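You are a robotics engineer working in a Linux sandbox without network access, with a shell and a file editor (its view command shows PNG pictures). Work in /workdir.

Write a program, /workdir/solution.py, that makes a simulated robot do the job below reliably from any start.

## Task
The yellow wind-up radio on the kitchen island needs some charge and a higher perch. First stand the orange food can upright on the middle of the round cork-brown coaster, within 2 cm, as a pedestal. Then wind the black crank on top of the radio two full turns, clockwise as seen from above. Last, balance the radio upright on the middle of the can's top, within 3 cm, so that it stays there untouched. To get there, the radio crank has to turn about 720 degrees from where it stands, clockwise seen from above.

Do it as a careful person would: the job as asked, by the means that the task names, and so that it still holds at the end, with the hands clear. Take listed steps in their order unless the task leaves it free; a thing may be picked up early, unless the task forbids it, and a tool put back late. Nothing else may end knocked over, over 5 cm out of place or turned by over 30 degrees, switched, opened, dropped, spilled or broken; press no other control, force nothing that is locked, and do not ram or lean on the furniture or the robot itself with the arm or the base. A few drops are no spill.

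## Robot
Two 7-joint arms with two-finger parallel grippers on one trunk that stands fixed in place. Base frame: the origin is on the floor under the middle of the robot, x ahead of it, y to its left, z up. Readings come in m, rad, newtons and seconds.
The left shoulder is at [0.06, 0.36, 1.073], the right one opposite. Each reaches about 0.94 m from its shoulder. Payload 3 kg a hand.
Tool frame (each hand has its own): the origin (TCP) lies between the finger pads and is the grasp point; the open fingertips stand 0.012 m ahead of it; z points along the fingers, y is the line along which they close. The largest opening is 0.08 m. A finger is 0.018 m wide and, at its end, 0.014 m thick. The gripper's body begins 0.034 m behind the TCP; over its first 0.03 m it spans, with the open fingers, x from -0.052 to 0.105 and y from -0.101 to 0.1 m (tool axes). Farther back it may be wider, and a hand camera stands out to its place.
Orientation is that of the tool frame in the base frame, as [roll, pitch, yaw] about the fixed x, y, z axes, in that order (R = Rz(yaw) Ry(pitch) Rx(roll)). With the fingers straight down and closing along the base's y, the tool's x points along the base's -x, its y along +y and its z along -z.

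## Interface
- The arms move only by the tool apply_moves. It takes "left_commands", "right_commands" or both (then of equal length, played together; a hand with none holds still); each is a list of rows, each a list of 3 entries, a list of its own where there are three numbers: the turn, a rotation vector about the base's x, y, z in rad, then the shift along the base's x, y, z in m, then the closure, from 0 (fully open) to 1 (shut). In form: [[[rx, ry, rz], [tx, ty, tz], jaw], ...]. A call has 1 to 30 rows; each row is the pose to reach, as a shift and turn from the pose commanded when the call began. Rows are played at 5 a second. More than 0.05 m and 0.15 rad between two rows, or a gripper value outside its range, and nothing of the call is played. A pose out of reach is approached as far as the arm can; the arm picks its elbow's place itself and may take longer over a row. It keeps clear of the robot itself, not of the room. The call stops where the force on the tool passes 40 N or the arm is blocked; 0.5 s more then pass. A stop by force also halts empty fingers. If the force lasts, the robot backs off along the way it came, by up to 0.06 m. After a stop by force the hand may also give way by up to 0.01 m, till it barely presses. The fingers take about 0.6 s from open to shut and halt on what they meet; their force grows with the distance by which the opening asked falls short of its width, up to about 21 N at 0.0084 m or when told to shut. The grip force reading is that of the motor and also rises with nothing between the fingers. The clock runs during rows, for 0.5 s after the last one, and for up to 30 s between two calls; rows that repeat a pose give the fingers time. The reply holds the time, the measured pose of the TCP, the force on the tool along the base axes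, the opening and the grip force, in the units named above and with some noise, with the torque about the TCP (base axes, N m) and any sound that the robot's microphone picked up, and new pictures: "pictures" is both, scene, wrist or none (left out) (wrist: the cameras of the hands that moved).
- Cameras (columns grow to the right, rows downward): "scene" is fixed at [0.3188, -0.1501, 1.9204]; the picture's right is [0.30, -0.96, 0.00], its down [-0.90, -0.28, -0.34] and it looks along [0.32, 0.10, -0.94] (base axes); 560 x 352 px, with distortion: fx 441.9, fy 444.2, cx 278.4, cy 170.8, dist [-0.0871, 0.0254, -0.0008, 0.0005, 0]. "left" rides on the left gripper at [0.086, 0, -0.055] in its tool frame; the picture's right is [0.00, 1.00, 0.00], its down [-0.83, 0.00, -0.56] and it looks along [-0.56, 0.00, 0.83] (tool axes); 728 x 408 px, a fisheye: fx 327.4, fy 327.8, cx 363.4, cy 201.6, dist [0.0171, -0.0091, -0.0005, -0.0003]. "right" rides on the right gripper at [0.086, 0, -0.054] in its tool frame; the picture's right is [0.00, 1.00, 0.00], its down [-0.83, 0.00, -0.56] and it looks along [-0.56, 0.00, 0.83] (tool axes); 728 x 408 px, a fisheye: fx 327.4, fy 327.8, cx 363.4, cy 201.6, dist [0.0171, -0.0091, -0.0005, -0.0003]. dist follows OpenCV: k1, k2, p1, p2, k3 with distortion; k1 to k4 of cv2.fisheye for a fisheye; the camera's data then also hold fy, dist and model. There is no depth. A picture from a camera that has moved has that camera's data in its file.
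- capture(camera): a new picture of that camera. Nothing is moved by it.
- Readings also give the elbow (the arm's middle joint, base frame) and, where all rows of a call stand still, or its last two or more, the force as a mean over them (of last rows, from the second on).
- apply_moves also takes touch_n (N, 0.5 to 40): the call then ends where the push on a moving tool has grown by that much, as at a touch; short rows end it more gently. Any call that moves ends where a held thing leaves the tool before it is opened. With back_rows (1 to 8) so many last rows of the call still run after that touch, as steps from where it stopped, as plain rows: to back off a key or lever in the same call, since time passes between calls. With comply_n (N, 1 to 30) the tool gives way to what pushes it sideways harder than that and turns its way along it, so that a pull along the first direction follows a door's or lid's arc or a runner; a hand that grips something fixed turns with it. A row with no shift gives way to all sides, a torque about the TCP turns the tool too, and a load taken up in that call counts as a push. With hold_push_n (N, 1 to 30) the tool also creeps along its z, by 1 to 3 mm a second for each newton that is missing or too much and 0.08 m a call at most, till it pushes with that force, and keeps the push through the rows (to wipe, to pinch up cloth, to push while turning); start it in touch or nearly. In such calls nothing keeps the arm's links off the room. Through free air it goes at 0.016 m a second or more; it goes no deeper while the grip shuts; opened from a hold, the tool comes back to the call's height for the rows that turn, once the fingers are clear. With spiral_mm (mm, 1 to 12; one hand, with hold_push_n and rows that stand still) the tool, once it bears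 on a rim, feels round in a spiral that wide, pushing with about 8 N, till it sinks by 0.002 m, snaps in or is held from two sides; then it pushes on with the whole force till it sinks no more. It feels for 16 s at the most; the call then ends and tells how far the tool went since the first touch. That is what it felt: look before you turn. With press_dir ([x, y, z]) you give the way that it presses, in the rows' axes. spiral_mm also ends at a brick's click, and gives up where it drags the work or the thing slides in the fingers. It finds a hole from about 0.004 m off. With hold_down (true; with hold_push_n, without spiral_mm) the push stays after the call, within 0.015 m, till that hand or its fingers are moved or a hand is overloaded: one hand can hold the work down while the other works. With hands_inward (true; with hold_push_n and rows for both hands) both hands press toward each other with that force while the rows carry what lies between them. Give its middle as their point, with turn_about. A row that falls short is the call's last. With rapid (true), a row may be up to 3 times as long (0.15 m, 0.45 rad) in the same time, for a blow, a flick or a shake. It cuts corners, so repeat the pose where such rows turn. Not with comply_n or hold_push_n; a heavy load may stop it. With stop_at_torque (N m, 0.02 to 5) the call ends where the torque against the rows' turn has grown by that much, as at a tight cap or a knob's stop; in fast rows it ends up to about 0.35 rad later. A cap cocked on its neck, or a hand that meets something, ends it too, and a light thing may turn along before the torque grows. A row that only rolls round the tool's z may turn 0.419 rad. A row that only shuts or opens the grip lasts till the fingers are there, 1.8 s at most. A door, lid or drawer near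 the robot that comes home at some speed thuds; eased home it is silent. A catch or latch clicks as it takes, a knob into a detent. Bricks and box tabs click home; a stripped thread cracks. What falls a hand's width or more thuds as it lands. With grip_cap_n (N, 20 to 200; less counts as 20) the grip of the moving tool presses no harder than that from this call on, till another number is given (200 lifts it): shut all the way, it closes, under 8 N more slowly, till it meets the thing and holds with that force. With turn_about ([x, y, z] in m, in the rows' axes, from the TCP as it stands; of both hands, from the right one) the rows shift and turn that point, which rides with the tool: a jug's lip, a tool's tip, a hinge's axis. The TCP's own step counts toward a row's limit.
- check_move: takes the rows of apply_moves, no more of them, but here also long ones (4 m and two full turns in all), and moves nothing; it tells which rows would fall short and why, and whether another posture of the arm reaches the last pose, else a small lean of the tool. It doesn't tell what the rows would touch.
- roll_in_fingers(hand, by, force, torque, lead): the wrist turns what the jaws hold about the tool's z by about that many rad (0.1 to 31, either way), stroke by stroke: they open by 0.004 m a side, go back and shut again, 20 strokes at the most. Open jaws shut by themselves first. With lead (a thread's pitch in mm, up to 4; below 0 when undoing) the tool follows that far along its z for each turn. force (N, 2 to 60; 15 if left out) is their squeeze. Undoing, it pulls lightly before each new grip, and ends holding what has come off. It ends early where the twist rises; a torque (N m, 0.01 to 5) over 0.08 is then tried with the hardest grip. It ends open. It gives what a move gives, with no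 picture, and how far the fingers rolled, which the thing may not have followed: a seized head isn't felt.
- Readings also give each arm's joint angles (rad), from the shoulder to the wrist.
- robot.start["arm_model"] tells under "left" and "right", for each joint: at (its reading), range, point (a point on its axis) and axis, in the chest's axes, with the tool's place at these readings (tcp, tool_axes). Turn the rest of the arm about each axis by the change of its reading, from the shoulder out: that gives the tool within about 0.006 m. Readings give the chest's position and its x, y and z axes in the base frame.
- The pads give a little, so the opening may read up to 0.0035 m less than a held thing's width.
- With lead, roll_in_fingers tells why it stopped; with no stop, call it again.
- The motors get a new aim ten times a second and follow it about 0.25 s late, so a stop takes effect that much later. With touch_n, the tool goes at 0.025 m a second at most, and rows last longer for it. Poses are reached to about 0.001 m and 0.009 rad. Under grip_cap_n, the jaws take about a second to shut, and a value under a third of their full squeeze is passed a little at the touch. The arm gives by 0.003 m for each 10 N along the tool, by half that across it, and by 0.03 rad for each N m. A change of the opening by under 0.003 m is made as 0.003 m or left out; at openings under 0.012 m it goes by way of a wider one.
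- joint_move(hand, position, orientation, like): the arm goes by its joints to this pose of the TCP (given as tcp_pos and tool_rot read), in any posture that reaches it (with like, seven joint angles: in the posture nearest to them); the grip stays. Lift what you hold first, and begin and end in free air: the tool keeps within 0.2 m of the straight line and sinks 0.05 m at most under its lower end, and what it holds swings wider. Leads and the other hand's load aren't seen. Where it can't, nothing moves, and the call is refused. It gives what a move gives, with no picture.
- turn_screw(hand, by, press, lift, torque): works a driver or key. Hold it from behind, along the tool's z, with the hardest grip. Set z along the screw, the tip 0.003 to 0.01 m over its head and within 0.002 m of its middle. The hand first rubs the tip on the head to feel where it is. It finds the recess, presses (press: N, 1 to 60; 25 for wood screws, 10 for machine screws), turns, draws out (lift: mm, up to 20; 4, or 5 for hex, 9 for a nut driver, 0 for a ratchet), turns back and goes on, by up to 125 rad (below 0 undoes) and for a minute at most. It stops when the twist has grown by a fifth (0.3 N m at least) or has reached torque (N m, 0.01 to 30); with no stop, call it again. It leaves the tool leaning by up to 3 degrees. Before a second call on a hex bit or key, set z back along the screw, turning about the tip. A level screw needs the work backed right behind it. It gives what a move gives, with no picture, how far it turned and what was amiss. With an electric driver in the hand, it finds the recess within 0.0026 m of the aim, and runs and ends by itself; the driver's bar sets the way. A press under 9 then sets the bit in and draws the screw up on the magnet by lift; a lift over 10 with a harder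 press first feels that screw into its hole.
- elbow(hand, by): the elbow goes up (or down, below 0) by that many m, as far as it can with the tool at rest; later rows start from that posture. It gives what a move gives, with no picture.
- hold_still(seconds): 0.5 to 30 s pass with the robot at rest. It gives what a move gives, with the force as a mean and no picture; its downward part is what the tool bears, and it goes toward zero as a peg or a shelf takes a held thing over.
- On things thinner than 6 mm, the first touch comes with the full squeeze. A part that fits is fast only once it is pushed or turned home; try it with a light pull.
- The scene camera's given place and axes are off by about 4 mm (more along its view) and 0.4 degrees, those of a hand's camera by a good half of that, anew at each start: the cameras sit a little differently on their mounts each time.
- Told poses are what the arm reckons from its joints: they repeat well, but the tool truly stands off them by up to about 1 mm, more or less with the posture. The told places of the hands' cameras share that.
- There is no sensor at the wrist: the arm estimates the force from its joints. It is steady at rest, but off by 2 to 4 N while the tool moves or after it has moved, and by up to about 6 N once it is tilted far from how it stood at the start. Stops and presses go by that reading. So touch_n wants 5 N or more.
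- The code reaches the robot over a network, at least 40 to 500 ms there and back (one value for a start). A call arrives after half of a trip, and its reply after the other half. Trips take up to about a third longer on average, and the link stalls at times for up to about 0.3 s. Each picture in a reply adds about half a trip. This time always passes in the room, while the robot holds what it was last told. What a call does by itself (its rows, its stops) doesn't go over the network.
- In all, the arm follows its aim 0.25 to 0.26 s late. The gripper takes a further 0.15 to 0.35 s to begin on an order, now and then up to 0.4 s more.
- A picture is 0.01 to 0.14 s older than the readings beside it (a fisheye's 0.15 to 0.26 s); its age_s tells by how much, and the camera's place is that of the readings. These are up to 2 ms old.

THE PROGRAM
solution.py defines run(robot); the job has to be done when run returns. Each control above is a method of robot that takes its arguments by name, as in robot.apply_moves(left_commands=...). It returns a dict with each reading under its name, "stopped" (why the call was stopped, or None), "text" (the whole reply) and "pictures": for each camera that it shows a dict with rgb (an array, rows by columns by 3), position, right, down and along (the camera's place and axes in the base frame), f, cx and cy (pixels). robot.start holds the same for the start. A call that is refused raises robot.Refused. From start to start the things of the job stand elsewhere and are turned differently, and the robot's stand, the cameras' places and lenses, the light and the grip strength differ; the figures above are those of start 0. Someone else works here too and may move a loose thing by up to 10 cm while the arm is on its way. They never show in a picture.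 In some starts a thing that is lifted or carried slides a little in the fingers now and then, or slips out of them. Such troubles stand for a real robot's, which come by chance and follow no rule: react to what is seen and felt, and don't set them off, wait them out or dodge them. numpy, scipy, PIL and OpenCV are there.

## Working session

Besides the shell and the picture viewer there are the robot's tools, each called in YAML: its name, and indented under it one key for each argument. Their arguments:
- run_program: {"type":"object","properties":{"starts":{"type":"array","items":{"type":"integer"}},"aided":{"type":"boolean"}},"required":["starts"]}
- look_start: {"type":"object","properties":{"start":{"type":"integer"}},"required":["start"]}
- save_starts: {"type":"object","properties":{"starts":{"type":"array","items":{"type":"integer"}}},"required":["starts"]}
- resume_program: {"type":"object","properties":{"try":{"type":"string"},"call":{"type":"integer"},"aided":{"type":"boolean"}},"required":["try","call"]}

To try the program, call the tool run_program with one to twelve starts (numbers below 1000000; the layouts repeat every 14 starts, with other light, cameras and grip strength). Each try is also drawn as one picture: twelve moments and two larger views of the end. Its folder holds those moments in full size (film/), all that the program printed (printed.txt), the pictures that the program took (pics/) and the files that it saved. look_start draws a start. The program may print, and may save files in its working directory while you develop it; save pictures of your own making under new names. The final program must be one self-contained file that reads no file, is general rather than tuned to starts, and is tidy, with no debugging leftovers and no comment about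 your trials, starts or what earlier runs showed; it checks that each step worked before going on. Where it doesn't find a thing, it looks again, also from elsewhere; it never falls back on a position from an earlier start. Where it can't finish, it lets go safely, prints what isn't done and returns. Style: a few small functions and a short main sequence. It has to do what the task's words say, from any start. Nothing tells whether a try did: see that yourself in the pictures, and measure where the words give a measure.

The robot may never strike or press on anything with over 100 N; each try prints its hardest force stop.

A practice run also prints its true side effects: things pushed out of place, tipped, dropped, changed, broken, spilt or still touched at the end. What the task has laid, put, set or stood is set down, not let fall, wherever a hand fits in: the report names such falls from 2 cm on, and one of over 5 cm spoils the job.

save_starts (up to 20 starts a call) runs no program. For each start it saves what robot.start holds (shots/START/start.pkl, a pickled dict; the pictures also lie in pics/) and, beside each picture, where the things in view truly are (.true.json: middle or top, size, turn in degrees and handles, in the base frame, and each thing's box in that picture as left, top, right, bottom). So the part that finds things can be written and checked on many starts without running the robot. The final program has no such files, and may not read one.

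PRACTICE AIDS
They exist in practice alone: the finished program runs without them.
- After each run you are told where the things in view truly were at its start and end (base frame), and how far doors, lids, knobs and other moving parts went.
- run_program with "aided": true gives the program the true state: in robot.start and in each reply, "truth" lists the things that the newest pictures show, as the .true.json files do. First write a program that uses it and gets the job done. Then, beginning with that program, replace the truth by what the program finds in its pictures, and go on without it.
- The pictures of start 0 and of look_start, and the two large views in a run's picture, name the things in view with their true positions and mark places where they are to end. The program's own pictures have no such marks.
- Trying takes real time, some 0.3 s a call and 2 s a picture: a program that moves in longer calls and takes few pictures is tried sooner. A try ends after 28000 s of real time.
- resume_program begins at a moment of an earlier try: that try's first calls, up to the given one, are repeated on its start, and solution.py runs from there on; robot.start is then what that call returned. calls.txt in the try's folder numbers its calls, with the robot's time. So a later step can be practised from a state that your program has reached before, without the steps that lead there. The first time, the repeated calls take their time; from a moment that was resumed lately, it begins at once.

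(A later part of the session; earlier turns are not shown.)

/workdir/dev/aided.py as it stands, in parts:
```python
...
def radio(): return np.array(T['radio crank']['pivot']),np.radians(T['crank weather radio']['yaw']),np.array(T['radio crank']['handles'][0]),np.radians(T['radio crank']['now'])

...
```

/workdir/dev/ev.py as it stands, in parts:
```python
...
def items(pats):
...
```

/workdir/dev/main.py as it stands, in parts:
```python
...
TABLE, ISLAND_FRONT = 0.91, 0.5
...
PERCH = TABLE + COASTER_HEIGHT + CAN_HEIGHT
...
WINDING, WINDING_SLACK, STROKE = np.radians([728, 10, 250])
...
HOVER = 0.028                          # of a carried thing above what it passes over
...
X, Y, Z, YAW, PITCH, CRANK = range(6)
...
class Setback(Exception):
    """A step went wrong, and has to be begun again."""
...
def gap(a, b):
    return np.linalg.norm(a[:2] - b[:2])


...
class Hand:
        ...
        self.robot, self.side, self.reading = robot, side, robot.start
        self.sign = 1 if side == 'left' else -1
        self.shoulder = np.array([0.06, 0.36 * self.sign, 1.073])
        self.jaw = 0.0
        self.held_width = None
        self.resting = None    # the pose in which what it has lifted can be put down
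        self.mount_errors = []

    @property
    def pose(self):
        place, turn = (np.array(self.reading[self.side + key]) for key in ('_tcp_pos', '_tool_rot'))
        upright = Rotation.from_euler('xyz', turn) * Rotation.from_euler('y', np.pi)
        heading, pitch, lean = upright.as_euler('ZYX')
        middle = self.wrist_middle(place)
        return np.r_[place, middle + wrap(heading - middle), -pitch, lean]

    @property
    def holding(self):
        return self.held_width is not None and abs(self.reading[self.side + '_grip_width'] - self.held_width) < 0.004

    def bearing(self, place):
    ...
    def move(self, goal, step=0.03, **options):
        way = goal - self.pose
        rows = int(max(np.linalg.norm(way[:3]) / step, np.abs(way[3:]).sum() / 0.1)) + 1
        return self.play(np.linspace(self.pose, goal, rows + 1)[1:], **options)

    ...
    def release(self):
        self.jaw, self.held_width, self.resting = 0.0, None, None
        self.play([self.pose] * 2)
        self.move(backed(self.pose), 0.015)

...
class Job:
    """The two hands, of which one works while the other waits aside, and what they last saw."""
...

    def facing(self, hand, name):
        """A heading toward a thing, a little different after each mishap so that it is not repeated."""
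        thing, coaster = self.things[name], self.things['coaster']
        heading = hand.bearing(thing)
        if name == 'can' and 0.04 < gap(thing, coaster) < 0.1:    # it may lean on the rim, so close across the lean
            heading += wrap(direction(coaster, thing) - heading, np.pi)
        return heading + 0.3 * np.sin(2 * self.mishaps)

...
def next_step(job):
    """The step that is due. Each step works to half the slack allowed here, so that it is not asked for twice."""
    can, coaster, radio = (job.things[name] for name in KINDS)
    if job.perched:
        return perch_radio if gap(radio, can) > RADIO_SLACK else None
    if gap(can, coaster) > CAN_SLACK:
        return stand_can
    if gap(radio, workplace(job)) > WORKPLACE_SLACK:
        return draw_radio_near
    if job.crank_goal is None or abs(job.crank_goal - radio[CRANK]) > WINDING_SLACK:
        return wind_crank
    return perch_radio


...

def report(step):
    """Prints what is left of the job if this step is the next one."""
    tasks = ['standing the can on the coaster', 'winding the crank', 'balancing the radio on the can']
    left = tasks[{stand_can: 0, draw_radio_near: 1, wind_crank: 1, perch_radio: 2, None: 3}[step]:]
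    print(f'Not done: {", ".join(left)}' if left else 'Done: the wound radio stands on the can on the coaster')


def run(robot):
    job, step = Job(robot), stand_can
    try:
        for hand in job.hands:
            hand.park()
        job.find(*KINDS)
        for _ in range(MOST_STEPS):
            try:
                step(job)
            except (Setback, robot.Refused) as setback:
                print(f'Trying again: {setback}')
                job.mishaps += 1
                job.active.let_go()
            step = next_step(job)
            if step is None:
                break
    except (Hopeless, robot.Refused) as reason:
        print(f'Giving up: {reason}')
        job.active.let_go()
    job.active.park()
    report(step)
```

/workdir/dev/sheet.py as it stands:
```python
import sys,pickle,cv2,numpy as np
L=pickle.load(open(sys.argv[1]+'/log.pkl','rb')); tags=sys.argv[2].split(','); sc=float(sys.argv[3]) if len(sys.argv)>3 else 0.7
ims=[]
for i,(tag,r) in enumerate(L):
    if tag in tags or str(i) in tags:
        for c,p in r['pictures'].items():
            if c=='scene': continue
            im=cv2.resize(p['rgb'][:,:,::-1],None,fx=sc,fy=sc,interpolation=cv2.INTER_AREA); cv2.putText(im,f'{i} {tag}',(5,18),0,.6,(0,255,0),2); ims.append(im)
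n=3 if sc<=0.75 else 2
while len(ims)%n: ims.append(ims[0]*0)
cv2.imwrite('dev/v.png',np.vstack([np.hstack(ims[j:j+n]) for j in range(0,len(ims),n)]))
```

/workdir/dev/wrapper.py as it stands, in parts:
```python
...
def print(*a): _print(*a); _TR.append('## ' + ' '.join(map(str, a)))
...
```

resume_program:
  try: "020_start1404"
  call: 119
  aided: true

```text
start 1404: the program ran to its end; ended at 474 s after 109 calls; force stops 0; side effects: radio tipped; picture: runs/030_start1404/film.png
truly, at the start (base frame, m): peaches can middle [0.686, 0.024, 0.965], turned 92.0 degrees; coaster middle [0.753, 0.252, 0.913], turned 73.0 degrees; radio crank middle [0.805, -0.158, 1.021], turned to -0.0 degrees (shut 0.0, open 360.0); crank weather radio middle [0.805, -0.124, 0.958], turned -90.0 degrees
truly, at the end (base frame, m): peaches can middle [0.755, 0.25, 0.971], turned 122.0 degrees; coaster middle [0.753, 0.252, 0.913], turned 73.0 degrees; radio crank middle [0.494, 0.047, 0.928], turned to 738.7 degrees (shut 0.0, open 360.0); crank weather radio middle [0.545, 0.087, 0.959], turned -82.0 degrees
truly, parts that move: radio crank turns from 0 (shut) to 360 (open) degrees: -0 at the start, -0 to 738.7 on the way, 738.7 at the end; radio band dial turns from 0 (shut) to 120 (open) degrees: 0 at the start, 0 to 0 on the way, 0 at the end; island right drawer slides from 0 (shut) to 390 (open) mm: 0 at the start, 0 to 0 on the way, 0 at the end; kitchen scale tare button slides from 0 (shut) to 2 (open) mm: -0 at the start, -0 to -0 on the way, -0 at the end; island middle top drawer slides from 0 (shut) to 390 (open) mm: 0 at the start, 0 to 0 on the way, 0 at the end
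Not done: winding the crank, balancing the radio on the can
```

```bash
cd /workdir && python dev/tr.py '030_start1404' | cut -c1-150 | head -30; grep -c take runs/030_start1404/trace.txt; python dev/sheet.py runs/030_start1404 0,1,2,3,4,5 0.7
```

```text
===== 030_start1404
3r p0 find [0.497 0.078 0.841 -82 110 739] ca 0.58[3 7] co 0.74[2 -4] ra 0.43[50 3 z69 1 -110 35]
4l p1 find [0.497 0.078 0.841 -82 110 739] ra 0.46[44 10 z69 -4 -110 117]
7l p2 SC/inspect [0.755 0.250 0.916 0 0 0] ca 0.85[-1 0] co 0.91[-2 -1]
9l p3 DR/inspect [0.497 0.078 0.841 -82 110 739] ra 0.36[45 7 z69 0 -110 135]
10r p4 DR/inspect [0.497 0.078 0.841 -82 110 739] ra 0.43[50 5 z69 0 -110 32]
13r p5 DR/inspect [0.497 0.078 0.841 -82 110 739] ra 0.22[40 15 z69 -57 -110 -27]
15r p6 DR/inspect [0.497 0.078 0.841 -82 110 739] ra 0.41[50 6 z69 0 -110 100]
17r p7 DR/inspect [0.497 0.078 0.841 -82 110 739] ra 0.43[50 4 z69 1 -110 -20]
20l p8 DR/inspect [0.497 0.078 0.841 -82 110 739] ra 0.47[44 10 z69 -4 -110 122]
22l p9 DR/inspect [0.497 0.078 0.841 -82 110 739] ra 0.23[62 56 z69 -87 -110 -37]
23r p10 DR/inspect [0.497 0.078 0.841 -82 110 739] ra 0.43[50 4 z69 -1 -110 31]
25l p11 DR/inspect [0.497 0.078 0.841 -82 110 739] ra 0.36[42 6 z69 1 -110 153]
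26r p12 DR/inspect [0.497 0.078 0.841 -82 110 739] ra 0.43[50 5 z69 0 -110 31]
28l p13 DR/inspect [0.497 0.078 0.841 -82 110 739] ra 0.21[66 56 z69 -89 -110 -27]
29r p14 DR/inspect [0.497 0.078 0.841 -82 110 739] ra 0.43[49 4 z69 1 -110 29]
31l p15 DR/inspect [0.497 0.078 0.841 -82 110 739] ra 0.23[63 56 z69 -86 -110 -36]
32r p16 DR/inspect [0.497 0.078 0.841 -82 110 739] ra 0.43[49 2 z69 0 -110 32]
34l p17 DR/inspect [0.497 0.078 0.841 -82 110 739] ra 0.36[41 6 z69 -0 -110 147]
35r p18 DR/inspect [0.497 0.078 0.841 -82 110 739] ra 0.43[50 2 z69 0 -110 31]
38r p19 DR/inspect [0.497 0.078 0.841 -82 110 739] ra 0.44[50 3 z69 0 -110 30]
41l p20 DR/inspect [0.497 0.078 0.841 -82 110 739] ra 0.35[44 6 z69 -0 -110 145]
42r p21 DR/inspect [0.497 0.078 0.841 -82 110 739] ra 0.44[49 6 z69 1 -110 30]
44l p22 DR/inspect [0.497 0.078 0.841 -82 110 739] ra 0.23[63 56 z69 -86 -110 -39]
45r p23 DR/inspect [0.497 0.078 0.841 -82 110 739] ra 0.44[50 4 z69 1 -110 20]
47l p24 DR/inspect [0.497 0.078 0.841 -82 110 739] ra 0.21[66 56 z69 -89 -110 -29]
48r p25 DR/inspect [0.497 0.078 0.841 -82 110 739] ra 0.44[50 3 z69 1 -110 19]
50l p26 DR/inspect [0.497 0.078 0.841 -82 110 739] ra 0.35[43 6 z69 1 -110 150]
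51r p27 DR/inspect [0.497 0.078 0.841 -82 110 739] ra 0.44[49 6 z69 1 -110 32]
53l p28 DR/inspect [0.497 0.078 0.841 -82 110 739] ra 0.35[43 5 z69 0 -110 123]
0
```

View /workdir/dev/v.png

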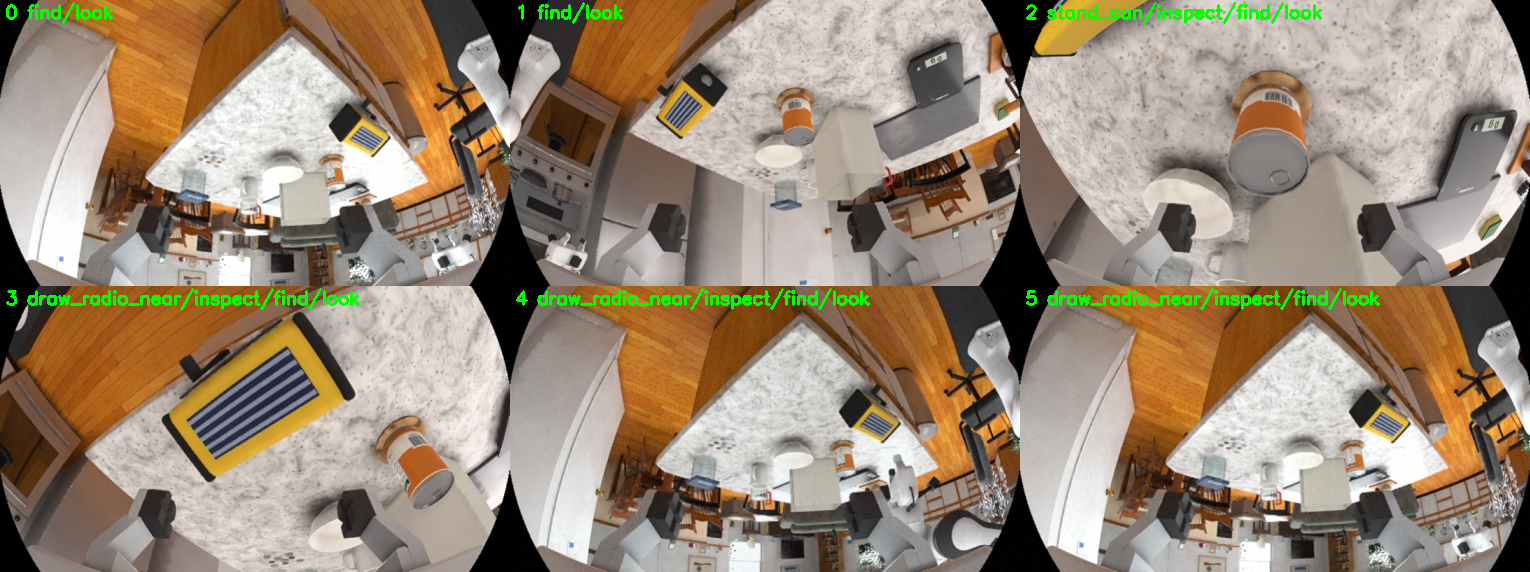

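```bash
cd /workdir && python - <<'E'
s=open('dev/main.py').read()
s=s.replace('''    def facing(self, hand, name):''','''    @property
    def wound(self):
        return self.crank_goal is not None and abs(self.crank_goal - self.things['radio'][CRANK]) < WINDING_SLACK

    def facing(self, hand, name):''')
s=s.replace('''    if job.crank_goal is None or abs(job.crank_goal - radio[CRANK]) > WINDING_SLACK:
        return wind_crank
    return perch_radio
''','''    return perch_radio if job.wound else wind_crank
''')
old=s[s.index("def report(step):"):s.index("def run(robot):")]
s=s.replace(old,'''def report(job, step):
    """Prints what is left of the job if this step is the next one."""
    tasks = {'standing the can on the coaster': step is not stand_can,
             'winding the crank': job.wound,
             'balancing the radio on the can': step is None}
    left = ', '.join(task for task, done in tasks.items() if not done)
    print(f'Not done: {left}' if left else 'Done: the wound radio stands on the can on the coaster')


''')
s=s.replace("    report(step)","    report(job, step)")
open('dev/main.py','w').write(s)
E
cat > dev/drop_radio.py <<'E'


# ======== harness: no winding; the radio is thrice put askew instead of being lifted high ========
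WINDING = 0.0
_lift, _left, _rng = Job.lift, [3], np.random.default_rng()
def _bad_lift(job, hand, name, height):
    if name == 'radio' and height > PERCH and _left[0]:
        _left[0] -= 1
        if hand.resting is None: _lift(job, hand, name, TABLE + HOVER)
        here, can = hand.pose, job.things['can']
        for _ in range(100):
            shift = _rng.uniform(-0.06, 0.06, 2); p = here[:2] + shift
            if gap(p, can) > 0.15 and 0.58 < p[0] < 0.70: break
        turn = _rng.choice([-1, 1]) * _rng.uniform(0.3, 0.9)
        hand.move(here + np.r_[shift, 0, turn, 0, 0], 0.018)
        print(f'  askew by {shift} {np.degrees(turn):.0f}')
        hand.release()
        raise Setback('harness')
    _lift(job, hand, name, height)
Job.lift = _bad_lift
E
cat dev/main.py dev/wrapper.py dev/drop_radio.py > solution.py; python -c "import solution"; awk 'length>120' dev/main.py
```

```text
(no output)
```

run_program:
  starts: [300,301,304,306,309]
  aided: true

```text
start 300: the program ran to its end; ended at 275 s after 139 calls; force stops 0; side effects: none; picture: runs/031_start300/film.png
truly, at the start (base frame, m): peaches can middle [0.605, 0.049, 0.965], turned -21.0 degrees; coaster middle [0.579, 0.275, 0.913], turned -1.0 degrees; radio crank middle [0.868, -0.121, 1.021], turned to -0.0 degrees (shut 0.0, open 360.0); crank weather radio middle [0.868, -0.087, 0.958], turned -90.0 degrees; radio band dial middle [0.824, -0.129, 0.94], turned to 0.0 degrees (shut 0.0, open 120.0); radio switch middle [0.824, -0.081, 0.943], turned to -0.0 degrees (shut 0.0, open 30.0)
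truly, at the end (base frame, m): peaches can middle [0.583, 0.274, 0.971], turned 13.0 degrees; coaster middle [0.579, 0.275, 0.913], turned -1.0 degrees; radio crank middle [0.587, 0.243, 1.137], turned to -3.7 degrees (shut 0.0, open 360.0); crank weather radio middle [0.584, 0.276, 1.074], turned -90.0 degrees; radio switch middle [0.541, 0.282, 1.058], turned to -0.0 degrees (shut 0.0, open 30.0); radio band dial middle [0.54, 0.234, 1.056], turned to 0.0 degrees (shut 0.0, open 120.0)
truly, parts that move: radio crank turns from 0 (shut) to 360 (open) degrees: -0 at the start, -3.7 to 26.6 on the way, -3.7 at the end; radio band dial turns from 0 (shut) to 120 (open) degrees: 0 at the start, 0 to 0 on the way, 0 at the end; radio switch turns from 0 (shut) to 30 (open) degrees: -0 at the start, -0 to -0 on the way, -0 at the end; island right drawer slides from 0 (shut) to 390 (open) mm: 0 at the start, 0 to 0 on the way, 0 at the end; island middle top drawer slides from 0 (shut) to 390 (open) mm: 0 at the start, 0 to 0 on the way, 0 at the end; kitchen scale tare button slides from 0 (shut) to 2 (open) mm: -0 at the start, -0 to -0 on the way, -0 at the end
Trying again: the can is no longer between the fingers
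  askew by [ 0.005 -0.04 ] 18
Trying again: harness
  askew by [ 0.038 -0.016] 38
Trying again: harness
  askew by [-0.05 -0.04] -23
Trying again: harness
Done: the wound radio stands on the can on the coaster

start 301: the program ran to its end; ended at 267 s after 135 calls; force stops 0; side effects: none; picture: runs/031_start301/film.png
truly, at the start (base frame, m): peaches can middle [0.581, -0.049, 0.965], turned 133.0 degrees; coaster middle [0.616, 0.173, 0.913], turned 142.0 degrees; radio crank middle [0.755, -0.152, 1.021], turned to -0.0 degrees (shut 0.0, open 360.0); crank weather radio middle [0.755, -0.118, 0.958], turned -90.0 degrees; radio band dial middle [0.711, -0.16, 0.94], turned to 0.0 degrees (shut 0.0, open 120.0); radio switch middle [0.711, -0.112, 0.943], turned to -0.0 degrees (shut 0.0, open 30.0)
truly, at the end (base frame, m): peaches can middle [0.617, 0.17, 0.971], turned 152.0 degrees; coaster middle [0.616, 0.173, 0.913], turned 142.0 degrees; radio crank middle [0.618, 0.136, 1.137], turned to 0.3 degrees (shut 0.0, open 360.0); crank weather radio middle [0.617, 0.17, 1.074], turned -89.0 degrees; radio switch middle [0.574, 0.176, 1.059], turned to -0.0 degrees (shut 0.0, open 30.0); radio band dial middle [0.574, 0.127, 1.056], turned to 0.0 degrees (shut 0.0, open 120.0)
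truly, parts that move: radio crank turns from 0 (shut) to 360 (open) degrees: -0 at the start, -0.4 to 16.1 on the way, 0.3 at the end; radio band dial turns from 0 (shut) to 120 (open) degrees: 0 at the start, 0 to 0 on the way, 0 at the end; radio switch turns from 0 (shut) to 30 (open) degrees: -0 at the start, -0 to -0 on the way, -0 at the end; island right drawer slides from 0 (shut) to 390 (open) mm: 0 at the start, 0 to 0 on the way, 0 at the end; island middle top drawer slides from 0 (shut) to 390 (open) mm: 0 at the start, 0 to 0 on the way, 0 at the end; kitchen scale tare button slides from 0 (shut) to 2 (open) mm: -0 at the start, -0 to -0 on the way, -0 at the end
  askew by [ 0.029 -0.015] -31
Trying again: harness
  askew by [-0.055 -0.047] 47
Trying again: harness
  askew by [0.038 0.005] 22
Trying again: harness
Done: the wound radio stands on the can on the coaster

start 304: the program ran to its end; ended at 315 s after 134 calls; force stops 0; side effects: none; picture: runs/031_start304/film.png
truly, at the start (base frame, m): peaches can middle [0.693, -0.05, 0.965], turned 41.0 degrees; coaster middle [0.656, 0.225, 0.913], turned 94.0 degrees; radio crank middle [0.797, -0.091, 1.021], turned to -0.0 degrees (shut 0.0, open 360.0); crank weather radio middle [0.797, -0.057, 0.958], turned -90.0 degrees
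truly, at the end (base frame, m): peaches can middle [0.658, 0.223, 0.971], turned 63.0 degrees; coaster middle [0.656, 0.225, 0.913], turned 94.0 degrees; radio crank middle [0.656, 0.256, 1.137], turned to -6.8 degrees (shut 0.0, open 360.0); crank weather radio middle [0.659, 0.222, 1.074], turned 90.0 degrees
truly, parts that move: radio crank turns from 0 (shut) to 360 (open) degrees: -0 at the start, -6.8 to 15.2 on the way, -6.8 at the end; radio switch turns from 0 (shut) to 30 (open) degrees: -0 at the start, -0 to -0 on the way, -0 at the end; radio band dial turns from 0 (shut) to 120 (open) degrees: 0 at the start, 0 to 0 on the way, 0 at the end; island right drawer slides from 0 (shut) to 390 (open) mm: 0 at the start, 0 to 0 on the way, 0 at the end; island middle top drawer slides from 0 (shut) to 390 (open) mm: 0 at the start, 0 to 0 on the way, 0 at the end; kitchen scale tare button slides from 0 (shut) to 2 (open) mm: -0 at the start, -0 to -0 on the way, -0 at the end; coin bank lid turns from 0 (shut) to 90 (open) degrees: -0 at the start, -0 to -0 on the way, -0 at the end
  askew by [-0.008 -0.043] -51
Trying again: harness
Trying again: the left hand lost its hold
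  askew by [ 0.028 -0.   ] -30
Trying again: harness
  askew by [-0.055  0.012] -31
Trying again: harness
Done: the wound radio stands on the can on the coaster

start 306: the program ran to its end; ended at 272 s after 122 calls; force stops 0; side effects: none; picture: runs/031_start306/film.png
truly, at the start (base frame, m): peaches can middle [0.711, 0.095, 0.965], turned 123.0 degrees; coaster middle [0.543, 0.112, 0.913], turned -77.0 degrees; radio crank middle [0.855, -0.221, 1.021], turned to -0.0 degrees (shut 0.0, open 360.0); crank weather radio middle [0.855, -0.187, 0.958], turned -90.0 degrees; white paper bag middle [0.94, 0.29, 0.999]; radio band dial middle [0.811, -0.229, 0.94], turned to 0.0 degrees (shut 0.0, open 120.0); cereal bowl middle [0.88, 0.1, 0.941], turned 180.0 degrees; radio switch middle [0.811, -0.181, 0.943], turned to -0.0 degrees (shut 0.0, open 30.0)
truly, at the end (base frame, m): peaches can middle [0.544, 0.113, 0.971], turned 119.0 degrees; coaster middle [0.543, 0.112, 0.913], turned -77.0 degrees; radio crank middle [0.546, 0.08, 1.137], turned to -2.2 degrees (shut 0.0, open 360.0); crank weather radio middle [0.545, 0.114, 1.074], turned -90.0 degrees; radio switch middle [0.501, 0.12, 1.059], turned to -0.0 degrees (shut 0.0, open 30.0); radio band dial middle [0.5, 0.072, 1.056], turned to 0.0 degrees (shut 0.0, open 120.0)
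truly, parts that move: radio crank turns from 0 (shut) to 360 (open) degrees: -0 at the start, -2.2 to 13.2 on the way, -2.2 at the end; radio band dial turns from 0 (shut) to 120 (open) degrees: 0 at the start, 0 to 0 on the way, 0 at the end; radio switch turns from 0 (shut) to 30 (open) degrees: -0 at the start, -0 to -0 on the way, -0 at the end; island right drawer slides from 0 (shut) to 390 (open) mm: 0 at the start, 0 to 0 on the way, 0 at the end; island middle top drawer slides from 0 (shut) to 390 (open) mm: 0 at the start, 0 to 0 on the way, 0 at the end; coin bank lid turns from 0 (shut) to 90 (open) degrees: -0 at the start, -0 to -0 on the way, -0 at the end
  askew by [ 0.033 -0.024] -45
Trying again: harness
  askew by [-0.007 -0.004] 29
Trying again: harness
  askew by [-0.016 -0.054] 44
Trying again: harness
Done: the wound radio stands on the can on the coaster

start 309: the program ran to its end; ended at 342 s after 153 calls; force stops 0; side effects: none; picture: runs/031_start309/film.png
truly, at the start (base frame, m): peaches can middle [0.722, 0.134, 0.965], turned 32.0 degrees; coaster middle [0.567, 0.069, 0.913], turned 54.0 degrees; radio crank middle [0.771, -0.216, 1.021], turned to -0.0 degrees (shut 0.0, open 360.0); crank weather radio middle [0.771, -0.182, 0.958], turned -90.0 degrees; radio band dial middle [0.727, -0.224, 0.94], turned to 0.0 degrees (shut 0.0, open 120.0); radio switch middle [0.727, -0.176, 0.943], turned to -0.0 degrees (shut 0.0, open 30.0)
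truly, at the end (base frame, m): peaches can middle [0.569, 0.068, 0.971], turned 21.0 degrees; coaster middle [0.567, 0.069, 0.913], turned 54.0 degrees; radio crank middle [0.573, 0.038, 1.137], turned to -5.9 degrees (shut 0.0, open 360.0); crank weather radio middle [0.57, 0.071, 1.074], turned -90.0 degrees; radio switch middle [0.526, 0.077, 1.058], turned to -0.0 degrees (shut 0.0, open 30.0)
truly, parts that move: radio crank turns from 0 (shut) to 360 (open) degrees: -0 at the start, -6 to 2.3 on the way, -5.9 at the end; radio band dial turns from 0 (shut) to 120 (open) degrees: 0 at the start, 0 to 0 on the way, 0 at the end; radio switch turns from 0 (shut) to 30 (open) degrees: -0 at the start, -0 to -0 on the way, -0 at the end; island right drawer slides from 0 (shut) to 390 (open) mm: 0 at the start, 0 to 0 on the way, 0 at the end; island middle top drawer slides from 0 (shut) to 390 (open) mm: 0 at the start, 0 to 0 on the way, 0 at the end
Trying again: the right hand lost its hold
Trying again: the right hand lost its hold
  askew by [ 0.022 -0.039] 27
Trying again: harness
  askew by [ 0.047 -0.031] 47
Trying again: harness
Trying again: the right hand lost its hold
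  askew by [ 0.04  -0.025] -51
Trying again: harness
Done: the wound radio stands on the can on the coaster
```

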